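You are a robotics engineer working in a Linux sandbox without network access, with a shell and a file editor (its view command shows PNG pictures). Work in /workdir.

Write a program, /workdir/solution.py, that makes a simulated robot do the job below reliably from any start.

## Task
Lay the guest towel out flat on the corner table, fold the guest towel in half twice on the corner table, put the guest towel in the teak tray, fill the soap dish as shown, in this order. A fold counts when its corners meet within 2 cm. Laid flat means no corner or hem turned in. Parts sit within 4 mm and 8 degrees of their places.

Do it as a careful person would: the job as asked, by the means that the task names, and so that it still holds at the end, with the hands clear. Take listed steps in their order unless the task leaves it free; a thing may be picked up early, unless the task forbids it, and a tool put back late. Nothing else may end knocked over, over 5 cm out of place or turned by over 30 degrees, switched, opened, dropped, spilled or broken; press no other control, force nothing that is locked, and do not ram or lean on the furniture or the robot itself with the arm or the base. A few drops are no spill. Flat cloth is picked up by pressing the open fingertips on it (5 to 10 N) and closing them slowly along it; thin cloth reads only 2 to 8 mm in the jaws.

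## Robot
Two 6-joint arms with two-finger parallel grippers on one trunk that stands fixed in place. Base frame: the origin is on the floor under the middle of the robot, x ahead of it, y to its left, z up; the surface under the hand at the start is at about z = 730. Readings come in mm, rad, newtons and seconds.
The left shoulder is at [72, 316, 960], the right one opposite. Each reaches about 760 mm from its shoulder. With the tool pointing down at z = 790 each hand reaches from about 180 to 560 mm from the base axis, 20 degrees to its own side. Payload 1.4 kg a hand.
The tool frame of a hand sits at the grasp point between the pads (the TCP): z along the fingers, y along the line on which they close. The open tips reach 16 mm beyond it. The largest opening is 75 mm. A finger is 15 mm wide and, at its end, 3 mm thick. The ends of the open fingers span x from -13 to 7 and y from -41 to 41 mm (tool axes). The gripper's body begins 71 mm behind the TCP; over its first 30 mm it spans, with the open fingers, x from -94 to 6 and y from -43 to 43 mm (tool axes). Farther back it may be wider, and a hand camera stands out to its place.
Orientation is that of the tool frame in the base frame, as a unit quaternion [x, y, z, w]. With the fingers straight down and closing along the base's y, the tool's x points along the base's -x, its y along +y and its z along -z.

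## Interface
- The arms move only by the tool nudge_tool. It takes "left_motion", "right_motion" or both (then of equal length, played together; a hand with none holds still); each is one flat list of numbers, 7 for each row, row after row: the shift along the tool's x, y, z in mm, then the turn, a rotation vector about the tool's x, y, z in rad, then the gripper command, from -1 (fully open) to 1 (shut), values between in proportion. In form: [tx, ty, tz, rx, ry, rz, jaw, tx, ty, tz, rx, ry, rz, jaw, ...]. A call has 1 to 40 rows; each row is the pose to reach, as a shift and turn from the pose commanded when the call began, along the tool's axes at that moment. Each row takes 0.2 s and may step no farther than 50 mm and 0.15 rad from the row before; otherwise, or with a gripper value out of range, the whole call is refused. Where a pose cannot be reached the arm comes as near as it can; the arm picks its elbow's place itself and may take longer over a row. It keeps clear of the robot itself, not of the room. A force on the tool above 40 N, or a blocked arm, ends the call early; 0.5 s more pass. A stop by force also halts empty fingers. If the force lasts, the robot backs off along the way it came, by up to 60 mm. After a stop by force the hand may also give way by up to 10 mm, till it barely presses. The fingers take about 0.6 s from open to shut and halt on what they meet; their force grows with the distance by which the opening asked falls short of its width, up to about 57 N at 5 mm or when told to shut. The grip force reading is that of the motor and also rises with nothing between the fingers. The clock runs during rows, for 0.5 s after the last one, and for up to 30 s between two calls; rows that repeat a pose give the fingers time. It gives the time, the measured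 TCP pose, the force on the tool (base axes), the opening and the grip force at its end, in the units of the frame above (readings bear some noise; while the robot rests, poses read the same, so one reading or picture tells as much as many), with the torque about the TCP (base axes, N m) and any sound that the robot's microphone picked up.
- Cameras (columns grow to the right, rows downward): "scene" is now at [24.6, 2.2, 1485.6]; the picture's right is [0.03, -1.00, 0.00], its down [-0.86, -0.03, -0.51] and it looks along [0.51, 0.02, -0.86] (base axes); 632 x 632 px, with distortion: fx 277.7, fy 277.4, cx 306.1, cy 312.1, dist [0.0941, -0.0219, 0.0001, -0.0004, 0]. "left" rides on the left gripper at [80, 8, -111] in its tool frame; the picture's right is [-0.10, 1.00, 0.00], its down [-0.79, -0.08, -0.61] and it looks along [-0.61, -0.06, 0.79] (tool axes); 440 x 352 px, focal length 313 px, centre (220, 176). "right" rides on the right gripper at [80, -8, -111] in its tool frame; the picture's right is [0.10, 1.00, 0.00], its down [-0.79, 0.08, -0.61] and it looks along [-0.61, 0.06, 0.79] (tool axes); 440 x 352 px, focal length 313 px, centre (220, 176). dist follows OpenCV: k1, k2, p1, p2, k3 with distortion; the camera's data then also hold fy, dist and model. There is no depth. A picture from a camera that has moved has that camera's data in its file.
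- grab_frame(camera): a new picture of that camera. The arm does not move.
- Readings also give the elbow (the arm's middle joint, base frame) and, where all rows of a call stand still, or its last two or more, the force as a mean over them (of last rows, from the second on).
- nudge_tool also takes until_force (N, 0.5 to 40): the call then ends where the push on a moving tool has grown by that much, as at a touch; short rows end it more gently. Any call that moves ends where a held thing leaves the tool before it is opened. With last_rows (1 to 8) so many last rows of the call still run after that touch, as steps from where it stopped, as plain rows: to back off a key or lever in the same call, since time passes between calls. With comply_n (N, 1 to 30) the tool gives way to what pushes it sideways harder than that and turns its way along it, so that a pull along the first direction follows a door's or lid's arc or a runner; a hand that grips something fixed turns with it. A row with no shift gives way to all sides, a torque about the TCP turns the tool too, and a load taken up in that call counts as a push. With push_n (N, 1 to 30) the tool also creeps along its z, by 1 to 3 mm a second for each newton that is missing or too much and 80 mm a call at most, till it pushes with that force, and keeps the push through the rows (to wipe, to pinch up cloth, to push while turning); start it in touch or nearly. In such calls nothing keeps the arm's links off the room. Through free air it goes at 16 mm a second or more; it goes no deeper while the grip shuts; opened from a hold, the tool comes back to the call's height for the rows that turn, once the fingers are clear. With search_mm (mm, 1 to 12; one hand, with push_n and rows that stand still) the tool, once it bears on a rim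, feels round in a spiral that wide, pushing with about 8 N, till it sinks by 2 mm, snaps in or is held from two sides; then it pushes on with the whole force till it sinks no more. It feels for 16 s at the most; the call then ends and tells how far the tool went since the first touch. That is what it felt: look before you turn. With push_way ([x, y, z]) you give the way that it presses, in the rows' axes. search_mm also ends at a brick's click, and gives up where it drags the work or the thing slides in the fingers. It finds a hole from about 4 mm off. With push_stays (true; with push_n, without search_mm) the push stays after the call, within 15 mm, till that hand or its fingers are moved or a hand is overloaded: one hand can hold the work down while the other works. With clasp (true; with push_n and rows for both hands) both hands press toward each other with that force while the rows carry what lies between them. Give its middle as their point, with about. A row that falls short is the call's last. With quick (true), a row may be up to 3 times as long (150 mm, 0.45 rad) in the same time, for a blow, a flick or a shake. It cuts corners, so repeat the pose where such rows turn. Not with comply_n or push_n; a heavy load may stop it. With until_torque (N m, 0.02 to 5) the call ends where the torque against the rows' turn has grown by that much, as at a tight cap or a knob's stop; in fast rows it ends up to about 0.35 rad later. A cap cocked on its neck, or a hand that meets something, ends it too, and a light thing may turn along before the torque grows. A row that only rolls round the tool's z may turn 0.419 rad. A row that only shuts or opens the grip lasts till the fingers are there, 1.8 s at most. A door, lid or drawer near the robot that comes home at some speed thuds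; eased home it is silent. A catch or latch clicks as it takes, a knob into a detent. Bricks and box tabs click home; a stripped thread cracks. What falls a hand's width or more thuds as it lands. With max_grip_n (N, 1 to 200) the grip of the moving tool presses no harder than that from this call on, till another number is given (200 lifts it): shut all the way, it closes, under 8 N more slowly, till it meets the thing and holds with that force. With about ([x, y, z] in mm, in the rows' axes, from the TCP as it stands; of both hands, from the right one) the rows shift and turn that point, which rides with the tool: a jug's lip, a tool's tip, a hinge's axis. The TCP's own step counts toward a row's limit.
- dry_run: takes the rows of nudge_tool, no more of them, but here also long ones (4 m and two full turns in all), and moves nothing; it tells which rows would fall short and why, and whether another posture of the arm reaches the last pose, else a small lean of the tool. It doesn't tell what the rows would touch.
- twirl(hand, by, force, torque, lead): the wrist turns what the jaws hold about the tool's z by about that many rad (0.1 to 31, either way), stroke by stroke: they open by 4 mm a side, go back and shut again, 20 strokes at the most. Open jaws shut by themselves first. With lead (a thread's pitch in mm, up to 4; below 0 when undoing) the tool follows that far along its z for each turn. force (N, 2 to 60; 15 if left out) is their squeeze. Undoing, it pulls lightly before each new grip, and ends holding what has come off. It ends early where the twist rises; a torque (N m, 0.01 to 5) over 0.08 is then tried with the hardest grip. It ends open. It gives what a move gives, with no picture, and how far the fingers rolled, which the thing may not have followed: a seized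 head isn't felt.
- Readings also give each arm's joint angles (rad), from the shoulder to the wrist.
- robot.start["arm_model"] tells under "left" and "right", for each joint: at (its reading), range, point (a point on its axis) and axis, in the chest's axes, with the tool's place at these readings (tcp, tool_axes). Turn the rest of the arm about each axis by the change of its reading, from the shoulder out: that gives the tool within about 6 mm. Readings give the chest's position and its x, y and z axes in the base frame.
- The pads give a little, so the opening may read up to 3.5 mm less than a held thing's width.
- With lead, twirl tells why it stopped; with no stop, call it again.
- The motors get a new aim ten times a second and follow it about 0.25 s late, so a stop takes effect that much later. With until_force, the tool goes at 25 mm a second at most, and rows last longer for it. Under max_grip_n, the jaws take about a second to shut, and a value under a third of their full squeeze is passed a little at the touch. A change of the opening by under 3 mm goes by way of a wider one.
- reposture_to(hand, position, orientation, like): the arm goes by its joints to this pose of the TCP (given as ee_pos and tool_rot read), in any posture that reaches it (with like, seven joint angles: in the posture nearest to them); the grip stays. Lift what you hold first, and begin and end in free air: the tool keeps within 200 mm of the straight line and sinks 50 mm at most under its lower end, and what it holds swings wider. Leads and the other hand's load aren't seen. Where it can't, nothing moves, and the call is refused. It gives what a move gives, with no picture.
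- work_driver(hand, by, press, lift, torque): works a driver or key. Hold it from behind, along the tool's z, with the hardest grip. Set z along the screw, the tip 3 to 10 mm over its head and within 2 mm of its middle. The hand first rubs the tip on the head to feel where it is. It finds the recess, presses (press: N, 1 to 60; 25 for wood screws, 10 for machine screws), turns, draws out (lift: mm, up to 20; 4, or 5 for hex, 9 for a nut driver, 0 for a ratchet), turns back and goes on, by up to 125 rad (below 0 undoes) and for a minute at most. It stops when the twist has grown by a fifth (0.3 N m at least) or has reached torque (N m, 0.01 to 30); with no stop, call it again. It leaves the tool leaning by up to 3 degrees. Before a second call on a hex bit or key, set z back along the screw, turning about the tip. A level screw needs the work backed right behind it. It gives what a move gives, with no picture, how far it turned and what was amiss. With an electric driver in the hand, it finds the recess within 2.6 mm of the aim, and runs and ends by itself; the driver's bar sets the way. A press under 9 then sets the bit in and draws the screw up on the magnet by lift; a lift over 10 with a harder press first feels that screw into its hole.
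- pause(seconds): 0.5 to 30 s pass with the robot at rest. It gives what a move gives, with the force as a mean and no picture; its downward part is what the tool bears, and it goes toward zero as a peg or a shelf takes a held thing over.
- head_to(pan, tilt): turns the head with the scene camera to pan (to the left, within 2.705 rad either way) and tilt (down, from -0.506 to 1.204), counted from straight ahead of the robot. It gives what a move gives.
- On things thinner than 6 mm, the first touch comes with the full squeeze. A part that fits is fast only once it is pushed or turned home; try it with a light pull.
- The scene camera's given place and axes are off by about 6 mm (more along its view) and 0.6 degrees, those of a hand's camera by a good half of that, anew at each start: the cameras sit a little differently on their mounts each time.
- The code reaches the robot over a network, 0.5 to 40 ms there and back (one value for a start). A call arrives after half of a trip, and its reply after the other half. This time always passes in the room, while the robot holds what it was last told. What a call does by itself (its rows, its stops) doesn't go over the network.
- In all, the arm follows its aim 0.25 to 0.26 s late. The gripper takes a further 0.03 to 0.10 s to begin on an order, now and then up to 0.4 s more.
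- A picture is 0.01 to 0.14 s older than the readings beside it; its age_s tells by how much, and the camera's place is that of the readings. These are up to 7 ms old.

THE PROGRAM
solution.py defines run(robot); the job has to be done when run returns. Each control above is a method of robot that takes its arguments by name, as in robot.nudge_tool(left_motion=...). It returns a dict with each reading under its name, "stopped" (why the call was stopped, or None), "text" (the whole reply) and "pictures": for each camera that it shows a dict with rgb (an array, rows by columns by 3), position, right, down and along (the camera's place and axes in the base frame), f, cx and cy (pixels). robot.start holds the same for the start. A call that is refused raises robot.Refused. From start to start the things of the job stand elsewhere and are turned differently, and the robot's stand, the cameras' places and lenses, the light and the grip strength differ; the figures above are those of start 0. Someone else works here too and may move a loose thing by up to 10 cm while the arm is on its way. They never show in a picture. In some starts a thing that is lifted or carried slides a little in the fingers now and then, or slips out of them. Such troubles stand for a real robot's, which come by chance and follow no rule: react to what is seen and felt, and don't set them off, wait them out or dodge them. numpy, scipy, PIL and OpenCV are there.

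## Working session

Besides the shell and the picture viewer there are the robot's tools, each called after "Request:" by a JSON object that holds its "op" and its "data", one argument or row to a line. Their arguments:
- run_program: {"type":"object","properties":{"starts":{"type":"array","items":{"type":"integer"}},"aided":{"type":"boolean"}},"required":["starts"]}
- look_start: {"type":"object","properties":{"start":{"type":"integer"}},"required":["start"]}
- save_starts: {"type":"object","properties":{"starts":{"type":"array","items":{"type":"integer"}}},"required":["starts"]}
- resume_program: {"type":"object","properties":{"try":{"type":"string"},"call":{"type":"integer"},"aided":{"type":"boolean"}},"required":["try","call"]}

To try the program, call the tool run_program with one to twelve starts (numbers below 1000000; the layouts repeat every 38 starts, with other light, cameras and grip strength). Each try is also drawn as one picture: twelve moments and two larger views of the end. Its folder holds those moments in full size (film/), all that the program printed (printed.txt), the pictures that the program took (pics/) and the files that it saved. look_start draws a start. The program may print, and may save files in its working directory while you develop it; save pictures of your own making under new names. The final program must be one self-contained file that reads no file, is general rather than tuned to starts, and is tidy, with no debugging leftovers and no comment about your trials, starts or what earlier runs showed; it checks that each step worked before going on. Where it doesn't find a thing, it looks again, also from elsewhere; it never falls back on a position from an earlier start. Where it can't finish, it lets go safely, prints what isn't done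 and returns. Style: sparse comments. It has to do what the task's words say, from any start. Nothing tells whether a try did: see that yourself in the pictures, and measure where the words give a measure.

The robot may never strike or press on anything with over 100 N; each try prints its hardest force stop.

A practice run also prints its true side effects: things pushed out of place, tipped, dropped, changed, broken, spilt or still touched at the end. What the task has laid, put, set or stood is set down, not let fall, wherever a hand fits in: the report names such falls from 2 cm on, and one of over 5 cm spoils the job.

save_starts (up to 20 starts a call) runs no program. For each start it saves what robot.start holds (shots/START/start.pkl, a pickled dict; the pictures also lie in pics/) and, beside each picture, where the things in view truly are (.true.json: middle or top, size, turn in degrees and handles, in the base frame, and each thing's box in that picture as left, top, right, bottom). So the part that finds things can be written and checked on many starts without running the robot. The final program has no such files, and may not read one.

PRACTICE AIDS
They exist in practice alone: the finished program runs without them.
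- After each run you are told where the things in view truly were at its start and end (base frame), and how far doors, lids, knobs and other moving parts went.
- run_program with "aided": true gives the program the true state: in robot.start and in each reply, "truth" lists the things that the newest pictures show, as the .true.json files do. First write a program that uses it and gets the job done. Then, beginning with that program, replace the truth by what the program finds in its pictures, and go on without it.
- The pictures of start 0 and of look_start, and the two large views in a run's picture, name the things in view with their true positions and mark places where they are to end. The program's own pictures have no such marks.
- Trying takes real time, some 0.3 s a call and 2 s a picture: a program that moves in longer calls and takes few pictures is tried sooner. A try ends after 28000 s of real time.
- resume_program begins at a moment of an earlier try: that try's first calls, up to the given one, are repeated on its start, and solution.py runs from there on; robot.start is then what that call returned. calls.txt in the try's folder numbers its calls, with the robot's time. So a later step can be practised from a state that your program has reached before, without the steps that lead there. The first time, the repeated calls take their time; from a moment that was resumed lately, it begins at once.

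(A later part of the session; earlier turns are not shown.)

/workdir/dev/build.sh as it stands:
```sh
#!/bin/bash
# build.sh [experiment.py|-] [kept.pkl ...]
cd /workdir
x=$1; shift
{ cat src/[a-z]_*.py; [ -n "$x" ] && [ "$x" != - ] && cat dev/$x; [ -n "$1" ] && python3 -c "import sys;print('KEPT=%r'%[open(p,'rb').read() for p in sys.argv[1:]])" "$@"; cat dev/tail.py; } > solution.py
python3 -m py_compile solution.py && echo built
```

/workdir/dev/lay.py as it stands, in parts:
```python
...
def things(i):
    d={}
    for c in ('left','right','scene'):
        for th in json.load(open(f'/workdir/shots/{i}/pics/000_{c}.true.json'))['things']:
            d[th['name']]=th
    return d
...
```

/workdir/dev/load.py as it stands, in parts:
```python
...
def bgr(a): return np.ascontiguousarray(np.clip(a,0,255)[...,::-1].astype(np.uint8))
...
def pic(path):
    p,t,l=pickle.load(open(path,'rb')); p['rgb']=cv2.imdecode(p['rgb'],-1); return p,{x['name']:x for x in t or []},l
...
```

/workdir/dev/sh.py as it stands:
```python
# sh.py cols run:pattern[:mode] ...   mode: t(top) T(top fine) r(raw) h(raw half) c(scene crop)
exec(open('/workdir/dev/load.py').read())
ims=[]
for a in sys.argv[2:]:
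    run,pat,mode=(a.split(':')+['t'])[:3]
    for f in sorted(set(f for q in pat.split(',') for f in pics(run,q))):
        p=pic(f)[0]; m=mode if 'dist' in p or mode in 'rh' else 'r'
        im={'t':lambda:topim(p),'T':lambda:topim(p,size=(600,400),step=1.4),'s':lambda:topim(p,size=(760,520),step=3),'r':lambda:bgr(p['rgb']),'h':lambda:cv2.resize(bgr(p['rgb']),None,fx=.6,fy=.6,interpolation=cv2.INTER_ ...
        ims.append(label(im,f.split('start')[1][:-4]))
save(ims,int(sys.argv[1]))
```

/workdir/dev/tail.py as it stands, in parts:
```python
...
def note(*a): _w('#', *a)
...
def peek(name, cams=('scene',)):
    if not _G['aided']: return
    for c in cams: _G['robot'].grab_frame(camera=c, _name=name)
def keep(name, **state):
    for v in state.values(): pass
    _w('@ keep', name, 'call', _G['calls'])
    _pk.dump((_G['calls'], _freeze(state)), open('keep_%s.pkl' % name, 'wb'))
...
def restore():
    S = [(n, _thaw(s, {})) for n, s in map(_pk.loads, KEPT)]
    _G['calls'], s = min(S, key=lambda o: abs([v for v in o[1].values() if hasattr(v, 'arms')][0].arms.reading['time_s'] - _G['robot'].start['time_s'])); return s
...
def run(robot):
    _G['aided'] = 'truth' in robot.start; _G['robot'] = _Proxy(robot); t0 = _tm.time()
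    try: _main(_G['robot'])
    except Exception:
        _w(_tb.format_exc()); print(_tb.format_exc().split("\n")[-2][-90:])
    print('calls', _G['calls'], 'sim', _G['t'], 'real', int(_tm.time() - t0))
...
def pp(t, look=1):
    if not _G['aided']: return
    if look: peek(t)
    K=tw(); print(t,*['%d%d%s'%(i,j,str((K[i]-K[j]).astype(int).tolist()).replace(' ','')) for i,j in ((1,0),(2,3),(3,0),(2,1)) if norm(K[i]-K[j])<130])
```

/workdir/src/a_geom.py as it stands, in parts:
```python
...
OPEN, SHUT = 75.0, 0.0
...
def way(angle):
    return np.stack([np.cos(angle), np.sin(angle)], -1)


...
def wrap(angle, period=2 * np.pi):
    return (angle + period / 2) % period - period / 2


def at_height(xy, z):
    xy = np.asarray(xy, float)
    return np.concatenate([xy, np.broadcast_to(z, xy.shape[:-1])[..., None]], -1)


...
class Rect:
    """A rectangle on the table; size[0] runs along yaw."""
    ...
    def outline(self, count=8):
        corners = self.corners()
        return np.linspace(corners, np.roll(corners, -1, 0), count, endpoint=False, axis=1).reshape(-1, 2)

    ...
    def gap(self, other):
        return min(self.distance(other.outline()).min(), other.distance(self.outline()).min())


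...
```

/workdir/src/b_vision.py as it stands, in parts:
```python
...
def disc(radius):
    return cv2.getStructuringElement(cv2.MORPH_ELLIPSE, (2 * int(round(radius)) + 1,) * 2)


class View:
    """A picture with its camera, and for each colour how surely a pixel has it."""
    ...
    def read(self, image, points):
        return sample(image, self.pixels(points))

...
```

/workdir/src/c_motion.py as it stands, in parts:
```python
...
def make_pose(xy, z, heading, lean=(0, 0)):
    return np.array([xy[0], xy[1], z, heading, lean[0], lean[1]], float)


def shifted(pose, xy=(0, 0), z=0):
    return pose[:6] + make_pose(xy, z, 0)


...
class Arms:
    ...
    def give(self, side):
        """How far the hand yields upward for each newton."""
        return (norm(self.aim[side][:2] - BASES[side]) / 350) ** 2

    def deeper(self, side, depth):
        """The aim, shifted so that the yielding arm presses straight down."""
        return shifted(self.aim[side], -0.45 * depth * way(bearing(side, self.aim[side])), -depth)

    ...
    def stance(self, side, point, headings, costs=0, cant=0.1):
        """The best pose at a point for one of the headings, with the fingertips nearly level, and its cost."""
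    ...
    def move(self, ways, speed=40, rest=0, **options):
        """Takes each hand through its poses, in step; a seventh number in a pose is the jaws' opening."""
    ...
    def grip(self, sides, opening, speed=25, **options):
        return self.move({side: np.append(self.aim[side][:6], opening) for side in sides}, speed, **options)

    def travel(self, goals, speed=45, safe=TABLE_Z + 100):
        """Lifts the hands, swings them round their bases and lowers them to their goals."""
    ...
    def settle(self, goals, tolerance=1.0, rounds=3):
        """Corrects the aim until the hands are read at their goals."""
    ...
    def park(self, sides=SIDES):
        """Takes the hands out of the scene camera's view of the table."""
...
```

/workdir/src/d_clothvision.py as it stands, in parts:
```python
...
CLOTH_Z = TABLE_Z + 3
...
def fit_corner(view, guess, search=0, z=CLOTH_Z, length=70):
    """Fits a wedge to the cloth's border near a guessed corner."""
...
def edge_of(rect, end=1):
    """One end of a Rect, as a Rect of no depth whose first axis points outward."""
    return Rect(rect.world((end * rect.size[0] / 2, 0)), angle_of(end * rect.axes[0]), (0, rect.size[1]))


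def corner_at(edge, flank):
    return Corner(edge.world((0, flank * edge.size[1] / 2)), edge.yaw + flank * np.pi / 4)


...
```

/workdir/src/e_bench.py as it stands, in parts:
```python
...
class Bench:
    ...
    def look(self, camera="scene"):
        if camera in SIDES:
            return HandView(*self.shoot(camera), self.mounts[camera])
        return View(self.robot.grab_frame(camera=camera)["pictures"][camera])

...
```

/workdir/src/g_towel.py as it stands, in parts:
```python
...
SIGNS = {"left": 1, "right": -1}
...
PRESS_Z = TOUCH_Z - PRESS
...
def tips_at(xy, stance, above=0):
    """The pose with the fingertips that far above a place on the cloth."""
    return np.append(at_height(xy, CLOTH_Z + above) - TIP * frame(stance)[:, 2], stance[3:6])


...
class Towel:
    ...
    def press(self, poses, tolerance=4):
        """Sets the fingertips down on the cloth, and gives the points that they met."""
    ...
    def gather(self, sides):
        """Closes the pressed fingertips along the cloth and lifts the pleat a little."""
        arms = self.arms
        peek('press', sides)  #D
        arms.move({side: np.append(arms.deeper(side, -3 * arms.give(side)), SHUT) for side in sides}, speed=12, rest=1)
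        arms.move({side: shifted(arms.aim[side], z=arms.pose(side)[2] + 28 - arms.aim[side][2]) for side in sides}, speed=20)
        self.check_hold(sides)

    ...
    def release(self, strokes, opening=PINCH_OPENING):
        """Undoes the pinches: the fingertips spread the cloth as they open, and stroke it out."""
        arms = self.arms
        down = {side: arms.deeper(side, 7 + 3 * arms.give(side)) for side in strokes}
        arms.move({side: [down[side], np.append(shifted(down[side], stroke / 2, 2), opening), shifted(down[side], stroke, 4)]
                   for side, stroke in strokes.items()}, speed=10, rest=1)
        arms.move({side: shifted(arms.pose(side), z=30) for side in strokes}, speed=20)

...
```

Request:
{"op": "resume_program", "data": {
  "try": "049_start26",
  "call": 90,
  "aided": true
}}

```text
start 26: the program ran to its end; ended at 249 s after 58 calls; force stops 0; side effects: none; picture: runs/057_start26/film.png
truly, at the start (base frame, mm): guest towel middle [448.0, -8.0, 753.0], its own corners [[506.0, 82.0, 733.0], [394.0, -41.0, 733.0], [376.0, -168.0, 733.0], [554.0, 72.0, 733.0]], 24% lying open; soap drainer middle [305.0, 369.0, 741.0], turned 118.0 degrees; soap bar middle [314.0, 250.0, 740.0], turned 73.0 degrees; dish lid middle [528.0, 359.0, 756.0], turned -96.0 degrees; soap dish middle [432.0, 320.0, 738.0], turned -90.0 degrees
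truly, at the end (base frame, mm): guest towel middle [353.0, -148.0, 751.0], its own corners [[339.0, -275.0, 733.0], [310.0, -173.0, 757.0], [306.0, -141.0, 762.0], [345.0, -296.0, 745.0]], 20% lying open; corner table top [495.0, -70.0, 730.0], turned -90.0 degrees; vanity tray top [471.0, -494.0, 736.0], turned -90.0 degrees; soap drainer middle [305.0, 369.0, 741.0], turned 118.0 degrees; soap bar middle [314.0, 250.0, 740.0], turned 73.0 degrees; dish lid middle [528.0, 359.0, 756.0], turned -96.0 degrees
up
trail
down 30[-23,3,-4] 21[-23,-2,-5]
done 30[-6,0,-6] 21[-7,-4,-7]
gap 8.5
up 30[22,-25,4] 21[11,3,-26]
trail 30[5,-21,11] 21[-6,2,-21]
down 10[-26,101,22] 30[5,-21,11] 21[0,32,12]
q 10[-29,102,24] 30[6,-21,12] 21[-4,32,5]
calls 148 sim 249.1 real 339
```

```bash
cd /workdir; ls runs/057_start26/*.pkl | xargs -n1 basename | tr '\n' ' '; grep -E "^#|pic.*_s" runs/057_start26/log.txt | cut -c1-200; python3 dev/sh.py 5 057:004,005,006:c 057:007,009:h 057:011,014,016,018:c 057:019,020:h 057:021:c
```

```text
keep_done.pkl p001_s.pkl p002_l.pkl p003_r.pkl p004_l_press.pkl p005_r_press.pkl p006_s_up.pkl p007_s.pkl p008_s_down.pkl p009_l_down.pkl p010_r_down.pkl p011_l_free.pkl p012_r_free.pkl p013_s.pkl p014_s.pkl p015_r.pkl p016_r_press.pkl p017_s_up.pkl p018_r_up.pkl p019_s_trail.pkl p020_s.pkl p021_s_down.pkl p022_r_down.pkl p023_r_free.pkl p024_s_q.pkl 91 pic p001_s [[278,146,733],[269,-346,738],[564,-351,733],[566,143,733]] 1.0 739.0
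# outline [ 423.3 -101.2] -0.9 [297.3 494. ] dent 11.23
# hold 0.0 [273.3 -98.8] {'left': -1, 'right': 1} {'left': np.float64(-4.7123889803846915), 'right': np.float64(-4.71238898038469)}
# take (array([-19. , -16.8]), 52) (array([-6. , -2.2]), 69)
# spots {'left': array([ -28.3, -226.7]), 'right': array([-30.9, 227. ])} {'left': array([-15.2, -13.8,   2.2]), 'right': array([-6. , -2.8, -1.1])}
105 pic p006_s_up [[252,143,983],[250,-353,984],[273,-353,746],[280,140,741]] 0.15 1012.0
107 pic p007_s [[442,136,817],[446,-355,817],[280,-352,734],[279,139,733]] 0.65 845.0
# hem [-10.8   6.2] 0.14 [array(1., dtype=float32), array(1., dtype=float32)]
# lower [ 0.8 -2. ] 77
# lower [3.2 8.5] 62
111 pic p008_s_down [[298,139,737],[295,-350,739],[272,-352,734],[275,142,733]] 0.52 757.0
121 pic p013_s [[280,142,739],[278,-349,741],[271,-353,734],[274,142,733]] 0.53 748.0
# outline [ 357.4 -104.3] -1.13 [160.  496.5] dent 12.18
122 pic p014_s [[280,142,739],[278,-349,741],[271,-353,734],[274,142,733]] 0.53 748.0
# outline [ 357.4 -104.3] -1.15 [160.  496.5] dent 12.23
# [-5.8 -6. ] 0.65
134 pic p017_s_up [[332,-360,763],[323,-377,1143],[334,-374,1117],[354,-385,767]] 0.07 1218.0
137 pic p019_s_trail [[339,-280,733],[295,-71,868],[289,-69,847],[344,-301,744]] 0.2 923.0
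138 pic p020_s [[339,-280,733],[295,-71,868],[289,-69,847],[344,-301,744]] 0.2 923.0
# hem [-94.   10.5] [ 292.6 -246.2] 0.33
142 pic p021_s_down [[337,-282,733],[311,-181,755],[311,-149,767],[342,-303,744]] 0.2 790.0
148 pic p024_s_q [[339,-275,733],[310,-173,757],[306,-141,762],[345,-296,745]] 0.2 789.0
```

View /workdir/v/s.png

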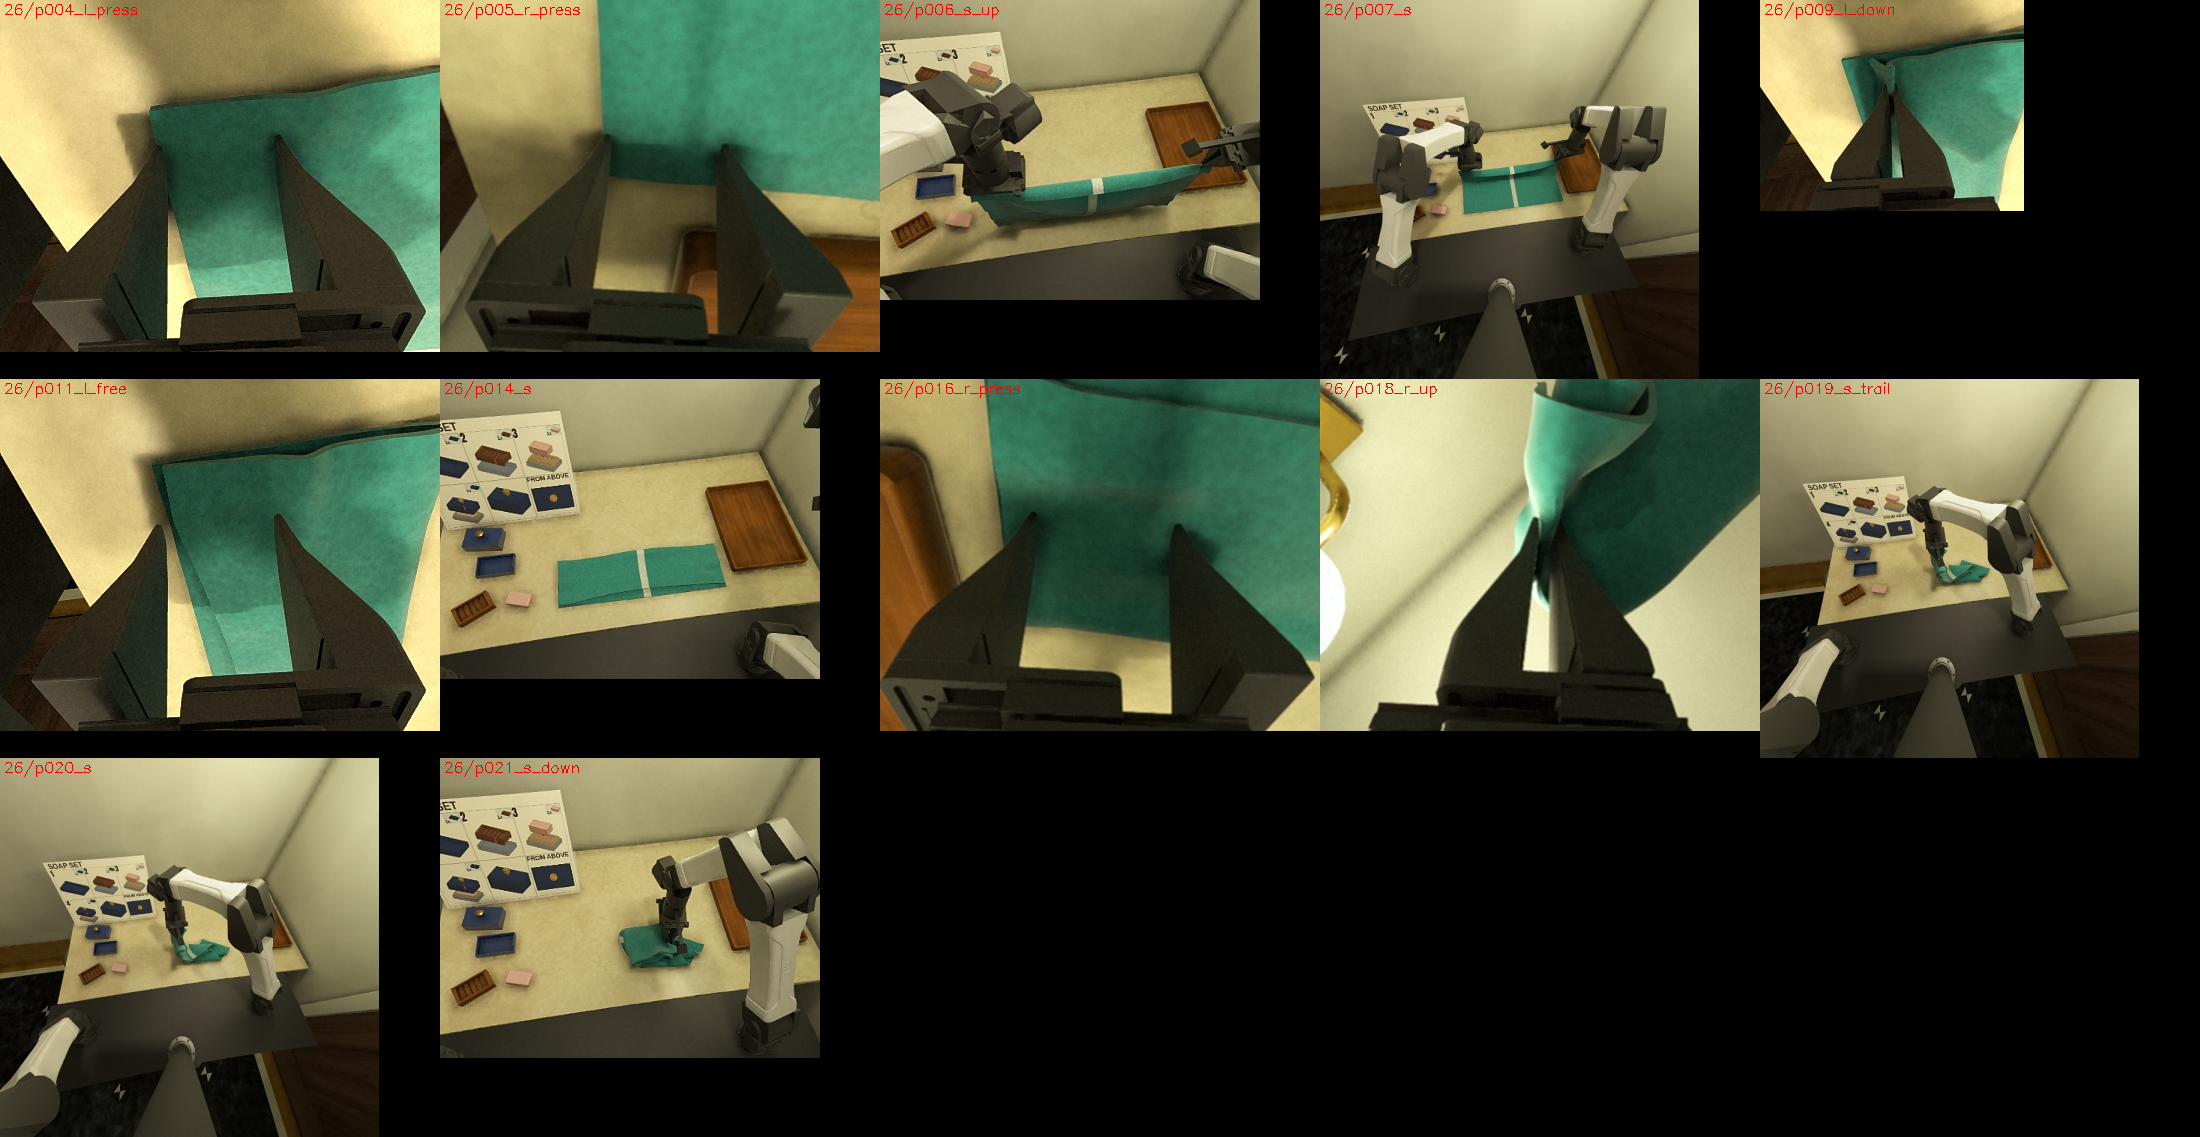

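Request:
{"op": "resume_program", "data": {
  "try": "052_start25",
  "call": 143,
  "aided": true
}}

```text
start 25: the program ran to its end; ended at 352 s after 42 calls; force stops 0; side effects: none; picture: runs/058_start25/film.png
truly, at the start (base frame, mm): guest towel middle [436.0, 102.0, 753.0], its own corners [[485.0, 196.0, 733.0], [386.0, 62.0, 733.0], [380.0, -64.0, 733.0], [536.0, 188.0, 733.0]], 23% lying open; corner table top [495.0, 30.0, 730.0], turned -90.0 degrees; soap drainer middle [321.0, 520.0, 741.0], turned 65.0 degrees; soap bar middle [294.0, 379.0, 740.0], turned 132.0 degrees; dish lid middle [526.0, 464.0, 756.0], turned -100.0 degrees; soap dish middle [432.0, 420.0, 738.0], turned -90.0 degrees
truly, at the end (base frame, mm): guest towel middle [416.0, -143.0, 744.0], its own corners [[336.0, -52.0, 740.0], [367.0, -59.0, 744.0], [318.0, -52.0, 733.0], [349.0, -19.0, 735.0]], 26% lying open; corner table top [495.0, 30.0, 730.0], turned -90.0 degrees; vanity tray top [451.0, -406.0, 736.0], turned -89.0 degrees; soap drainer middle [321.0, 520.0, 741.0], turned 65.0 degrees; soap bar middle [294.0, 379.0, 740.0], turned 132.0 degrees; dish lid middle [526.0, 464.0, 756.0], turned -100.0 degrees
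up 10[-4,-20,-4] 23[2,-25,-15]
trail 10[-4,-21,-4] 23[-27,-27,-1]
up 10[-4,-21,-4] 23[6,-27,-14]
trail 10[-5,-20,-4] 23[-23,-31,-1]
up 10[-5,-20,-4] 23[1,-30,-16]
trail 10[-5,-21,-4] 23[-30,-33,-2]
down 10[8,-19,-7] 23[-30,-32,-2] 30[-13,22,-9] 21[-51,9,-4]
done 10[31,-7,4] 23[-31,-33,-2] 30[13,33,-5] 21[-49,7,-11]
calls 185 sim 351.6 real 249
```

```bash
cd /workdir; grep -E "^#|pic.*_s|!!" runs/058_start25/log.txt | cut -c1-200; python3 dev/sh.py 4 058:004,005:h 058:006,007:c 058:009,010,011,012:h 058:013:c
```

```text
144 pic p001_s [[276,-6,733],[281,-26,733],[577,-5,733],[572,12,737]] 0.51 754.0
# outline [ 444.5 -120.7] 2.65 [303.4 257.9] dent 14.63
# hold 0.21 [ 294.6 -127.6] {'left': -1, 'right': 1} {'left': np.float64(1.5707963267948966), 'right': np.float64(1.5707963267948966)}
# take (array([-13.8, -12.5]), 71) (array([-13.2,   6.5]), 67)
# spots {'left': array([-42.6, -90.9]), 'right': array([-45.3,  95.8])} {'left': array([-10.8,  -8.5,   6. ]), 'right': array([-12.8,   7.5,   2.4])}
160 pic p006_s_up [[290,-10,966],[286,-30,962],[303,-44,733],[301,-19,748]] 0.09 1006.0
162 pic p007_s [[467,-1,810],[463,-22,806],[307,-52,733],[334,-25,734]] 0.28 848.0
# hem [-44.8  34. ] 12.32 [array(-0.9, dtype=float32), array(-0.3, dtype=float32)]
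164 pic p008_s_up [[291,-11,965],[287,-32,961],[295,-48,733],[289,-21,747]] 0.09 1006.0
166 pic p009_s [[468,-2,811],[463,-22,807],[306,-57,733],[329,-26,734]] 0.29 849.0
# hem [-44.3  36.5] 13.75 [array(1., dtype=float32), array(-1., dtype=float32)]
168 pic p010_s_up [[291,-12,966],[286,-32,962],[288,-49,733],[287,-19,749]] 0.09 1006.0
170 pic p011_s [[468,-1,810],[463,-22,806],[302,-61,733],[332,-28,735]] 0.29 848.0
# hem [-43.   40.2] 15.47 [array(1., dtype=float32), array(-0.8, dtype=float32)]
# lower [  8.  -15.2] 50
# lower [4. 2.] 58
175 pic p012_s_down [[346,-51,744],[354,-70,737],[303,-61,733],[333,-29,735]] 0.25 780.0
185 pic p017_s [[336,-52,740],[367,-59,744],[318,-52,733],[349,-19,735]] 0.26 775.0
# outline [ 430.5 -145.1] 12.26 [159.9 269.2] dent 26.81
```

View /workdir/v/s.png

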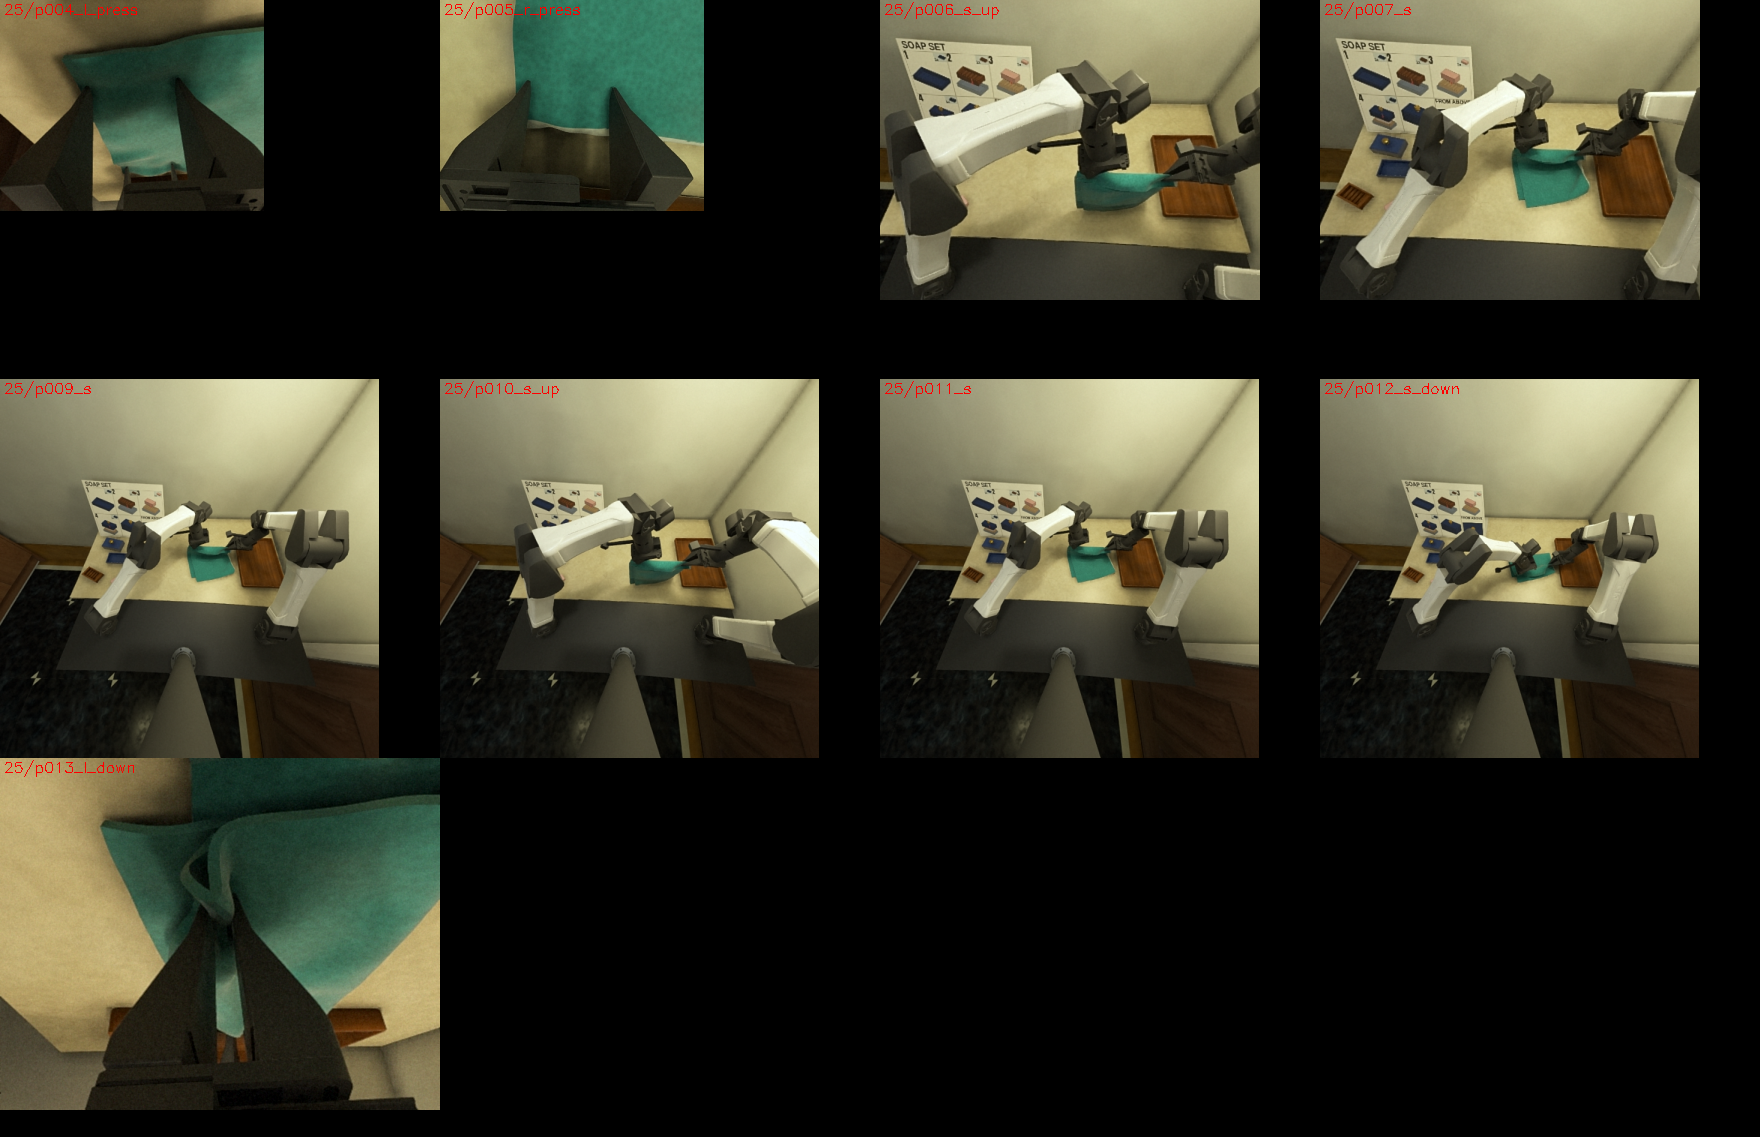

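```bash
cd /workdir; for r in 023 025 026 028; do echo $r; ls runs/${r}_start17/p*.pkl | xargs -n1 basename | sed 's/.pkl//' | tr '\n' ' '; echo; cat runs/${r}_start17/printed.txt | tr -s ' ' | cut -c1-100 | head -8; done
```

```text
023
p001_s p002_r p003_r_press p004_s_held p005_r_held p006_s_up p007_s_down p008_r_down p009_r_open p010_s_open p011_r_out p012_s_q 
7.3
held 3-0 [-7. 1. 6.] 2-1 [5. 0. 4.] 1-0 [ -34. -490. 0.] max 491
up 3-0 [-7. 1. 6.] 2-1 [25. 10. 14.] 1-0 [ -56. -351. 249.] max 433
down 3-0 [-7. 0. 6.] 2-1 [19. 6. -2.] 1-0 [-82. -58. 22.] max 102
open 3-0 [-7. 1. 6.] 2-1 [ 17. 2. -10.] 1-0 [-80. -51. 29.] max 99
q 3-0 [-7. 1. 6.] 2-1 [30. 4. -4.] 1-0 [-87. -50. 33.] max 105
calls 123 sim 205.9 real 101
025
p001_s p002_r p003_r_press p004_s_held p005_s_up p006_s_down p007_r_down p008_s_q p009_s p010_r p011_r_press p012_s_held p013_r_held p014_s_up p015_s_down p016_r_down p017_s_t 
8.6
held 3-0 [-7. 2. 6.] 2-1 [7. 3. 5.] 1-0 [ 1. -408. 0.] max 410
up 3-0 [-16. 28. -5.] 2-1 [-28. -38. 29.] 1-0 [-10. -14. -2.] max 88
down 3-0 [-2. 10. 11.] 2-1 [ -8. -62. 0.] 1-0 [-31. -25. 0.] max 104
q 3-0 [-2. 9. 11.] 2-1 [ -9. -63. 0.] 1-0 [-31. -24. 0.] max 103
14.9
held 3-0 [-5. 7. 10.] 2-1 [-18. -78. 0.] 1-0 [ 1. -6. -1.] max 92
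up 3-0 [ 1. 12. 13.] 2-1 [35. -5. 17.] 1-0 [ -4. -11. -8.] max 41
026
p001_s p002_r p003_r_press p004_s_held p005_s_up p006_s_down p007_r_down p008_s_q p009_s p010_r p011_r_press p012_s_held p013_r_held p014_s_up p015_s_down p016_r_down p017_s_t 
8.9
held 3-0 [-7. 1. 6.] 2-1 [5. 6. 4.] 1-0 [ -4. -414. 0.] max 415
up 3-0 [ 1. 2. 14.] 2-1 [ 5. -33. 15.] 1-0 [-5. -5. 1.] max 41
down 3-0 [ 6. -9. 3.] 2-1 [ 31. -42. 4.] 1-0 [-10. -5. -5.] max 52
q 3-0 [ 6. -8. 3.] 2-1 [ 31. -43. 3.] 1-0 [-10. -4. -5.] max 53
16.2
held 3-0 [ 6. -9. 3.] 2-1 [ 27. -43. 3.] 1-0 [-9. -4. -5.] max 50
up 3-0 [ 8. -1. 14.] 2-1 [ 9. -16. 14.] 1-0 [-9. -6. -6.] max 26
028
p001_s p002_r p003_r_press p004_r_d p005_s_held p006_s_up p007_s_down p008_r_down p009_r_open p010_s_open p011_r_out p012_s_q 
8.4
held 3-0 [-7. 0. 6.] 2-1 [12. 11. 28.] 1-0 [ -8. -450. 0.] max 450
up 3-0 [-7. 1. 6.] 2-1 [13. 6. 33.] 1-0 [ -12. -311. 196.] max 381
down 3-0 [-7. 1. 6.] 2-1 [12. 19. 13.] 1-0 [ -22. -109. 22.] max 113
open 3-0 [-7. 0. 6.] 2-1 [13. 24. 9.] 1-0 [ -20. -104. 23.] max 108
q 3-0 [-7. 0. 6.] 2-1 [ 7. 74. 15.] 1-0 [ -20. -103. 24.] max 107
calls 122 sim 207.0 real 111
```

```bash
cd /workdir; python3 dev/sh.py 4 028:003,004,008,009,011:h 023:008,009,011:h 027:003,004:h; python3 - <<'EOF'
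import cv2
a=cv2.imread('/workdir/v/s.png')
import subprocess; subprocess.run('python3 dev/sh.py 4 028:006,012:c 023:012:c',shell=True)
b=cv2.imread('/workdir/v/s.png'); b=cv2.resize(b,(a.shape[1],b.shape[0]*a.shape[1]//b.shape[1]))
import numpy as np; cv2.imwrite('/workdir/v/s.png',np.vstack([a,b]))
EOF
```

```text
(no output)
```

View /workdir/v/s.png

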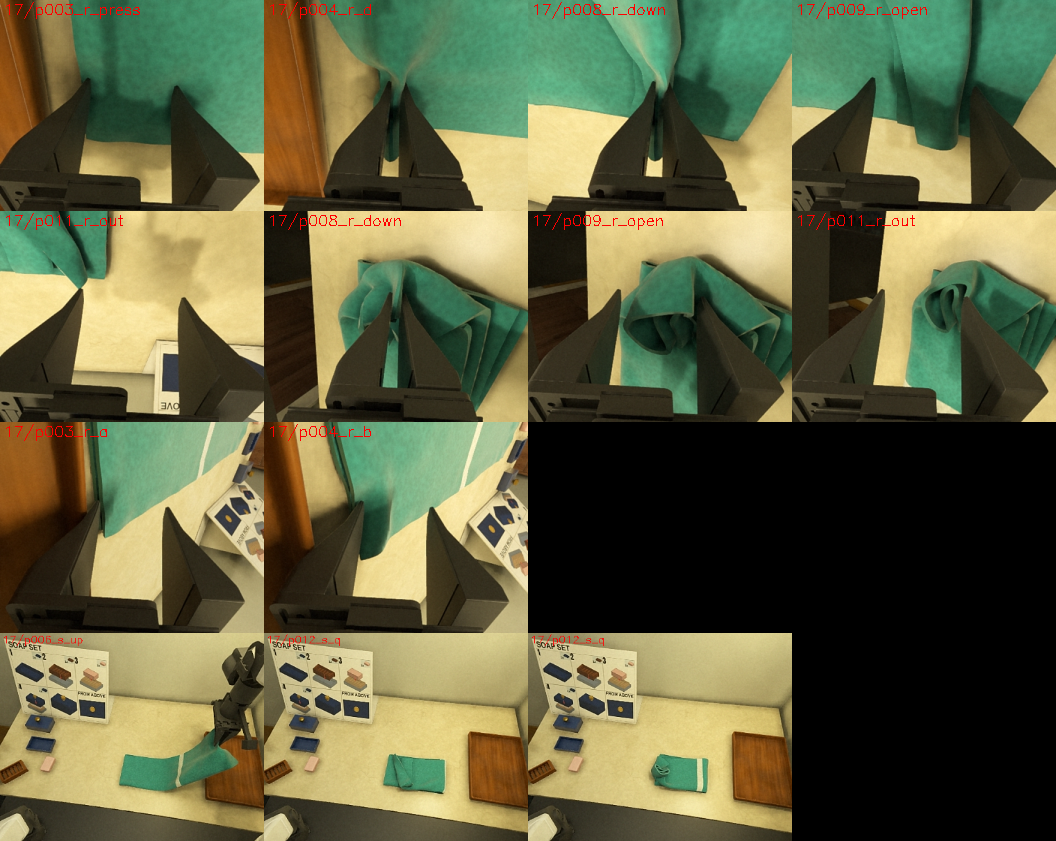

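```bash
cd /workdir; cat > dev/x25.py <<'EOF'
OP,IN,TILT,ASIDE,SHORT=56,24,0.09,60,50
def experiment(robot):
    w=restore()['w']; a=w.arms; b=w.bench; box,_=w.outline(); s='right'; g=SIGNS[s]
    R=Rect(box.centre,box.yaw+np.pi/2,box.size[::-1]); edge=edge_of(R,g); u=-edge.axes[0]; X=box.axes[0]; z=CLOTH_Z+2.5
    c,t=[fit_corner(w.view,min((corner_at(edge_of(R,e),f) for f in (1,-1)),key=lambda c:c.tip[0]),20,z) for e in (g,-g)]
    st,_=a.stance(s,at_height(t.tip+ASIDE*X-SHORT*u,PRESS_Z),box.yaw,cant=0.5)
    a.travel({s:np.append(tips_at(t.tip+25*X-SHORT*u,st,35),OP)}); T=fit_corner(b.look(s),t,30,z); note(T.tip-t.tip,T.fit)
    s0,_=a.stance(s,at_height(c.tip+ASIDE*X+IN*u,PRESS_Z),box.yaw,cant=0); s0[4:6]+=TILT*u
    a.travel({s:tips_at(c.tip+25*X+IN*u,s0,35)}); C=fit_corner(b.look(s),c,30,z); note(C.tip-c.tip,C.fit)
    p=C.tip+ASIDE*X+IN*u; a.move({s:tips_at(p,s0,30)}); met=w.press({s:tips_at(p,s0,2.5)},1.5)[s]; note('met',met-[*p,z]); w.gather([s]); print('gap',a.gap(s)); peek('held',[s]); pp('held')
    q=T.tip+ASIDE*X-SHORT*u; dz=met[2]-CLOTH_Z
    W=[tips_at(p+(q-p)*k,s0+(st-s0)*k,h+dz) for k,h in ((.2,100),(.52,150),(.85,85),(1,22))]
    a.move({s:W[:2]},speed=20,rest=1); pp('up'); peek('up',[s]); a.move({s:W[2:]},speed=20,rest=1); a.settle({s:W[-1]},2,2); pp('down'); peek('down',[s]); keep('down',w=w)
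    a.grip([s],75,speed=12,rest=2); peek('open',[s]); a.move({s:shifted(a.aim[s],-30*X,60)},speed=15,rest=2); peek('out',[s]); a.park(); pp('q')
EOF
dev/build.sh x25.py runs/057_start26/keep_done.pkl; grep keep runs/057_start26/log.txt
```

```text
built
@ keep done call 121
```

Request:
{"op": "resume_program", "data": {
  "try": "057_start26",
  "call": 121,
  "aided": true
}}

```text
start 26: the program ran to its end; ended at 250 s after 30 calls; force stops 0; side effects: none; picture: runs/059_start26/film.png
truly, at the start (base frame, mm): guest towel middle [448.0, -8.0, 753.0], its own corners [[506.0, 82.0, 733.0], [394.0, -41.0, 733.0], [376.0, -168.0, 733.0], [554.0, 72.0, 733.0]], 24% lying open; soap drainer middle [305.0, 369.0, 741.0], turned 118.0 degrees; soap bar middle [314.0, 250.0, 740.0], turned 73.0 degrees; dish lid middle [528.0, 359.0, 756.0], turned -96.0 degrees; soap dish middle [432.0, 320.0, 738.0], turned -90.0 degrees
truly, at the end (base frame, mm): guest towel middle [348.0, 17.0, 743.0], its own corners [[278.0, 127.0, 739.0], [285.0, 150.0, 739.0], [275.0, 133.0, 747.0], [272.0, 128.0, 733.0]], 27% lying open; corner table top [495.0, -70.0, 730.0], turned -90.0 degrees; vanity tray top [471.0, -494.0, 736.0], turned -90.0 degrees; soap drainer middle [305.0, 369.0, 741.0], turned 118.0 degrees; soap bar middle [314.0, 250.0, 740.0], turned 73.0 degrees; dish lid middle [528.0, 359.0, 756.0], turned -96.0 degrees
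gap 8.5
held 30[-5,1,-6] 21[-1,-2,-8]
up 30[-5,1,-6] 21[-9,2,-10]
down 10[12,-57,38] 23[11,-59,33] 30[-6,1,-6] 21[-7,-1,-11]
q 10[7,23,0] 23[3,5,14] 30[-6,1,-6] 21[-10,-17,8]
calls 151 sim 249.8 real 108
```

```bash
cd /workdir; python3 - <<'EOF'
s=open('/workdir/dev/sh.py').read()
s=s.replace("m=mode if 'dist' in p or mode in 'rh' else 'r'","m=mode if 'dist' in p or mode in 'rh' else 'h' if mode=='z' else 'r'")
s=s.replace("'c':lambda:","'z':lambda:zoom(f),'c':lambda:")
s=s.replace("ims=[]",'''ims=[]
def zoom(f):
    p=pic(f)[0]; v=View(p); ys,xs=np.nonzero(cv2.erode(v.colours['teal'],disc(1))>0.5); h=int(max(np.ptp(xs)*.4,np.ptp(ys)*.5))+14; x,y=(xs.min()+xs.max())//2,(ys.min()+ys.max())//2
    return cv2.resize(bgr(p['rgb'][max(y-h,0):y+h,max(x-h*5//4,0):x+h*5//4]),(264,211),interpolation=cv2.INTER_CUBIC)''')
open('/workdir/dev/sh.py','w').write(s)
EOF
grep -E "^#|pic.*_s|!!" runs/059_start26/log.txt | cut -c1-200; python3 dev/sh.py 4 059:press,r_held,up,down,open,out,q:z
```

```text
122 pic p001_s [[280,142,739],[278,-349,741],[271,-353,734],[274,142,733]] 0.53 748.0
# outline [ 357.4 -104.3] -1.13 [160.  496.4] dent 12.2
# [ -2.8 -11. ] 0.73
# [-4.8 -3. ] 0.55
# met [ 0.8 -0.4 -1.8]
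137 pic p006_s_held [[280,126,739],[285,-349,781],[284,-351,773],[275,127,733]] 0.49 790.0
139 pic p007_s_up [[280,126,739],[293,-130,904],[284,-128,894],[275,127,733]] 0.32 912.0
144 pic p009_s_down [[280,132,739],[292,75,777],[285,74,766],[274,133,733]] 0.25 785.0
151 pic p013_s_q [[278,127,739],[285,150,739],[275,133,747],[272,128,733]] 0.27 763.0
```

View /workdir/v/s.png

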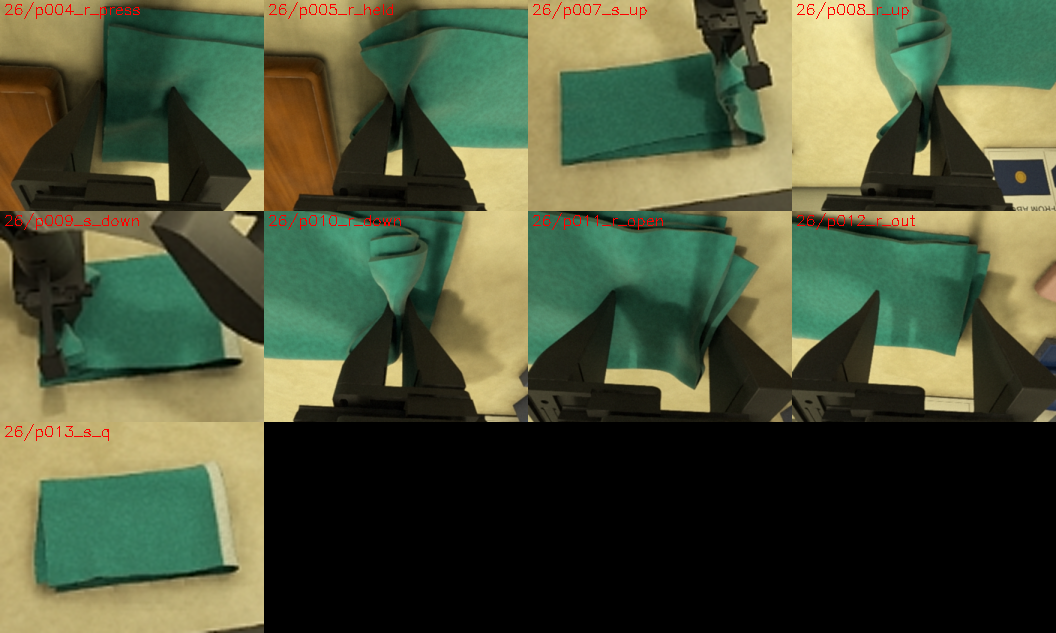

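```bash
cd /workdir; cat > dev/x25.py <<'EOF'
OP,IN,TILT,ASIDE,SHORT,LEAN=56,24,0.09,60,56,0.8
def carry(w,u):
    a=w.arms; b=w.bench; box,_=w.outline(); s='right'; tray=b.things['tray']; z=CLOTH_Z+8
    yaw=wrap(tray.yaw,np.pi); p=box.centre+20*u
    st,_=a.stance(s,at_height(p,PRESS_Z),box.yaw+np.array([1,-1])*np.pi/2,cant=0)
    c=fit_corner(w.view,corner_at(edge_of(Rect(box.centre,st[3],box.size[::-1])),1),20,z)
    a.travel({s:np.append(tips_at(box.centre+75*way(st[3]),st,60),75)}); C=fit_corner(b.look(s),c,30,z); note(C.tip-c.tip,C.fit); p=p+C.tip-c.tip
    a.move({s:tips_at(p,st,40)}); w.press({s:tips_at(p,st,8)},2); w.gather([s]); print('gap',a.gap(s)); peek('held',[s]); pp('held')
    a.move({s:tips_at(p,st,100)},speed=15,rest=1); pp('up'); peek('up',[s])
    q=tray.centre+(p-box.centre)@way(st[3])*way(yaw); s1,_=a.stance(s,at_height(q,PRESS_Z),yaw,cant=0)
    a.move({s:tips_at(q,s1,100)},speed=20,rest=2); pp('over'); a.move({s:tips_at(q,s1,22)},speed=10,rest=1); pp('down'); peek('down',[s])
    w.release({s:np.zeros(2)},75); peek('out',[s]); a.park(); pp('t')
def experiment(robot):
    w=restore()['w']; a=w.arms; b=w.bench; box,_=w.outline(); s='right'; g=1
    R=Rect(box.centre,box.yaw+np.pi/2,box.size[::-1]); edge=edge_of(R,g); u=-edge.axes[0]; X=box.axes[0]; z=CLOTH_Z+2.5
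    c,t=[fit_corner(w.view,min((corner_at(edge_of(R,e),f) for f in (1,-1)),key=lambda c:c.tip[0]),20,z) for e in (g,-g)]
    st=make_pose((0,0),0,box.yaw,-LEAN*u)
    a.travel({s:np.append(tips_at(t.tip+25*X-SHORT*u,st,45),OP)}); T=fit_corner(b.look(s),t,30,z); note(T.tip-t.tip,T.fit)
    s0,_=a.stance(s,at_height(c.tip+ASIDE*X+IN*u,PRESS_Z),box.yaw,cant=0); s0[4:6]+=TILT*u
    a.travel({s:tips_at(c.tip+25*X+IN*u,s0,35)}); C=fit_corner(b.look(s),c,30,z); note(C.tip-c.tip,C.fit)
    p=C.tip+ASIDE*X+IN*u; a.move({s:tips_at(p,s0,30)}); met=w.press({s:tips_at(p,s0,2.5)},1.5)[s]; note('met',met-[*p,z]); peek('press',[s])
    a.move({s:np.append(shifted(a.deeper(s,-3*a.give(s)),20*u),SHUT)},speed=12,rest=1); a.move({s:shifted(a.aim[s],15*u,40)},speed=20); print('gap',a.gap(s)); pp('held')
    q=T.tip+ASIDE*X-SHORT*u; dz=0
    W=[tips_at(p+(q-p)*k,s0+(st-s0)*k,h+dz) for k,h in ((.22,100),(.52,150),(.85,85),(1,22))]
    a.move({s:W},speed=20,rest=1); a.settle({s:W[-1]},2,2); pp('down'); peek('down',[s])
    a.move({s:np.append(shifted(a.aim[s],-30*np.cos(LEAN)*u,30*np.sin(LEAN)),68)},speed=12,rest=2); peek('open',[s]); a.move({s:[shifted(a.aim[s],45*u,15),shifted(a.aim[s],60*u,70)]},speed=15); a.park(); pp('q'); keep('q',w=w)
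    carry(w,u)
EOF
dev/build.sh x25.py runs/057_start26/keep_done.pkl
```

```text
built
```

Request:
{"op": "resume_program", "data": {
  "try": "057_start26",
  "call": 121,
  "aided": true
}}

```text
start 26: the program ran to its end; ended at 278 s after 50 calls; force stops 0; side effects: none; picture: runs/060_start26/film.png
truly, at the start (base frame, mm): guest towel middle [448.0, -8.0, 753.0], its own corners [[506.0, 82.0, 733.0], [394.0, -41.0, 733.0], [376.0, -168.0, 733.0], [554.0, 72.0, 733.0]], 24% lying open; soap drainer middle [305.0, 369.0, 741.0], turned 118.0 degrees; soap bar middle [314.0, 250.0, 740.0], turned 73.0 degrees; dish lid middle [528.0, 359.0, 756.0], turned -96.0 degrees; soap dish middle [432.0, 320.0, 738.0], turned -90.0 degrees
truly, at the end (base frame, mm): guest towel middle [458.0, -494.0, 759.0], its own corners [[354.0, -439.0, 752.0], [357.0, -431.0, 744.0], [363.0, -450.0, 739.0], [357.0, -431.0, 755.0]], 18% lying open; corner table top [495.0, -70.0, 730.0], turned -90.0 degrees; soap drainer middle [305.0, 369.0, 741.0], turned 118.0 degrees; soap bar middle [314.0, 250.0, 740.0], turned 73.0 degrees; dish lid middle [528.0, 359.0, 756.0], turned -96.0 degrees
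gap 7.6
held 30[0,8,-19] 21[-7,-3,-7]
down 10[-6,-43,-30] 23[-9,-71,-33] 30[-5,25,-4] 21[-8,-3,-7]
q 10[-9,-3,-4] 23[-11,-9,-18] 30[-5,3,7] 21[-7,-3,-7]
gap 13.8
held 10[-5,-3,-9] 23[-5,-13,-20] 30[-6,8,4] 21[-6,-2,-7]
up 10[0,-3,-16] 23[8,-11,-37] 30[-8,7,4] 21[0,-1,-17]
over 10[11,2,-16] 23[-2,-15,-52] 30[10,6,8] 21[-3,-11,-28]
down 10[5,9,-7] 23[-11,-16,-18] 30[13,7,4] 21[-3,-18,-7]
t 10[3,8,-8] 23[6,-19,-16] 30[3,8,3] 21[6,-19,-5]
calls 171 sim 278.0 real 302
```

```bash
cd /workdir; grep -E "^#|^@|pic.*_s|!!" runs/060_start26/log.txt | cut -c1-160; python3 dev/sh.py 5 060:press,r_held,r_up,over,r_down,open,out,s_q,s_t:z
```

```text
122 pic p001_s [[280,142,739],[278,-349,741],[271,-353,734],[274,142,733]] 0.53 748.0
# outline [ 357.5 -104.1] -1.15 [160. 496.] dent 12.28
# [-1.8  3. ] 0.64
# [ -6.  -17.5] 0.59
# met [-0.5 -1.2  1.8]
136 pic p005_s_held [[277,95,761],[276,-336,741],[269,-339,734],[277,103,742]] 0.47 776.0
139 pic p006_s_down [[282,-299,771],[276,-342,741],[268,-345,734],[277,-274,767]] 0.26 783.0
145 pic p009_s_q [[283,-342,745],[274,-345,741],[267,-348,734],[278,-339,752]] 0.27 763.0
@ keep q call 145
146 pic p010_s [[283,-342,745],[274,-345,741],[267,-348,734],[278,-339,752]] 0.27 763.0
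# outline [ 357.6 -225.8] -0.64 [168. 248.] dent 19.08
# [-21.   -5.8] 0.79
158 pic p014_s_held [[284,-330,749],[279,-333,740],[273,-335,733],[278,-322,753]] 0.2 798.0
160 pic p015_s_up [[297,-330,802],[297,-333,786],[297,-334,769],[289,-323,806]] 0.13 858.0
163 pic p017_s_over [[376,-443,792],[387,-441,776],[384,-452,748],[386,-437,800]] 0.13 857.0
165 pic p018_s_down [[369,-441,753],[374,-432,746],[371,-450,739],[382,-434,757]] 0.16 798.0
171 pic p021_s_t [[354,-439,752],[357,-431,744],[363,-450,739],[357,-431,755]] 0.18 794.0
```

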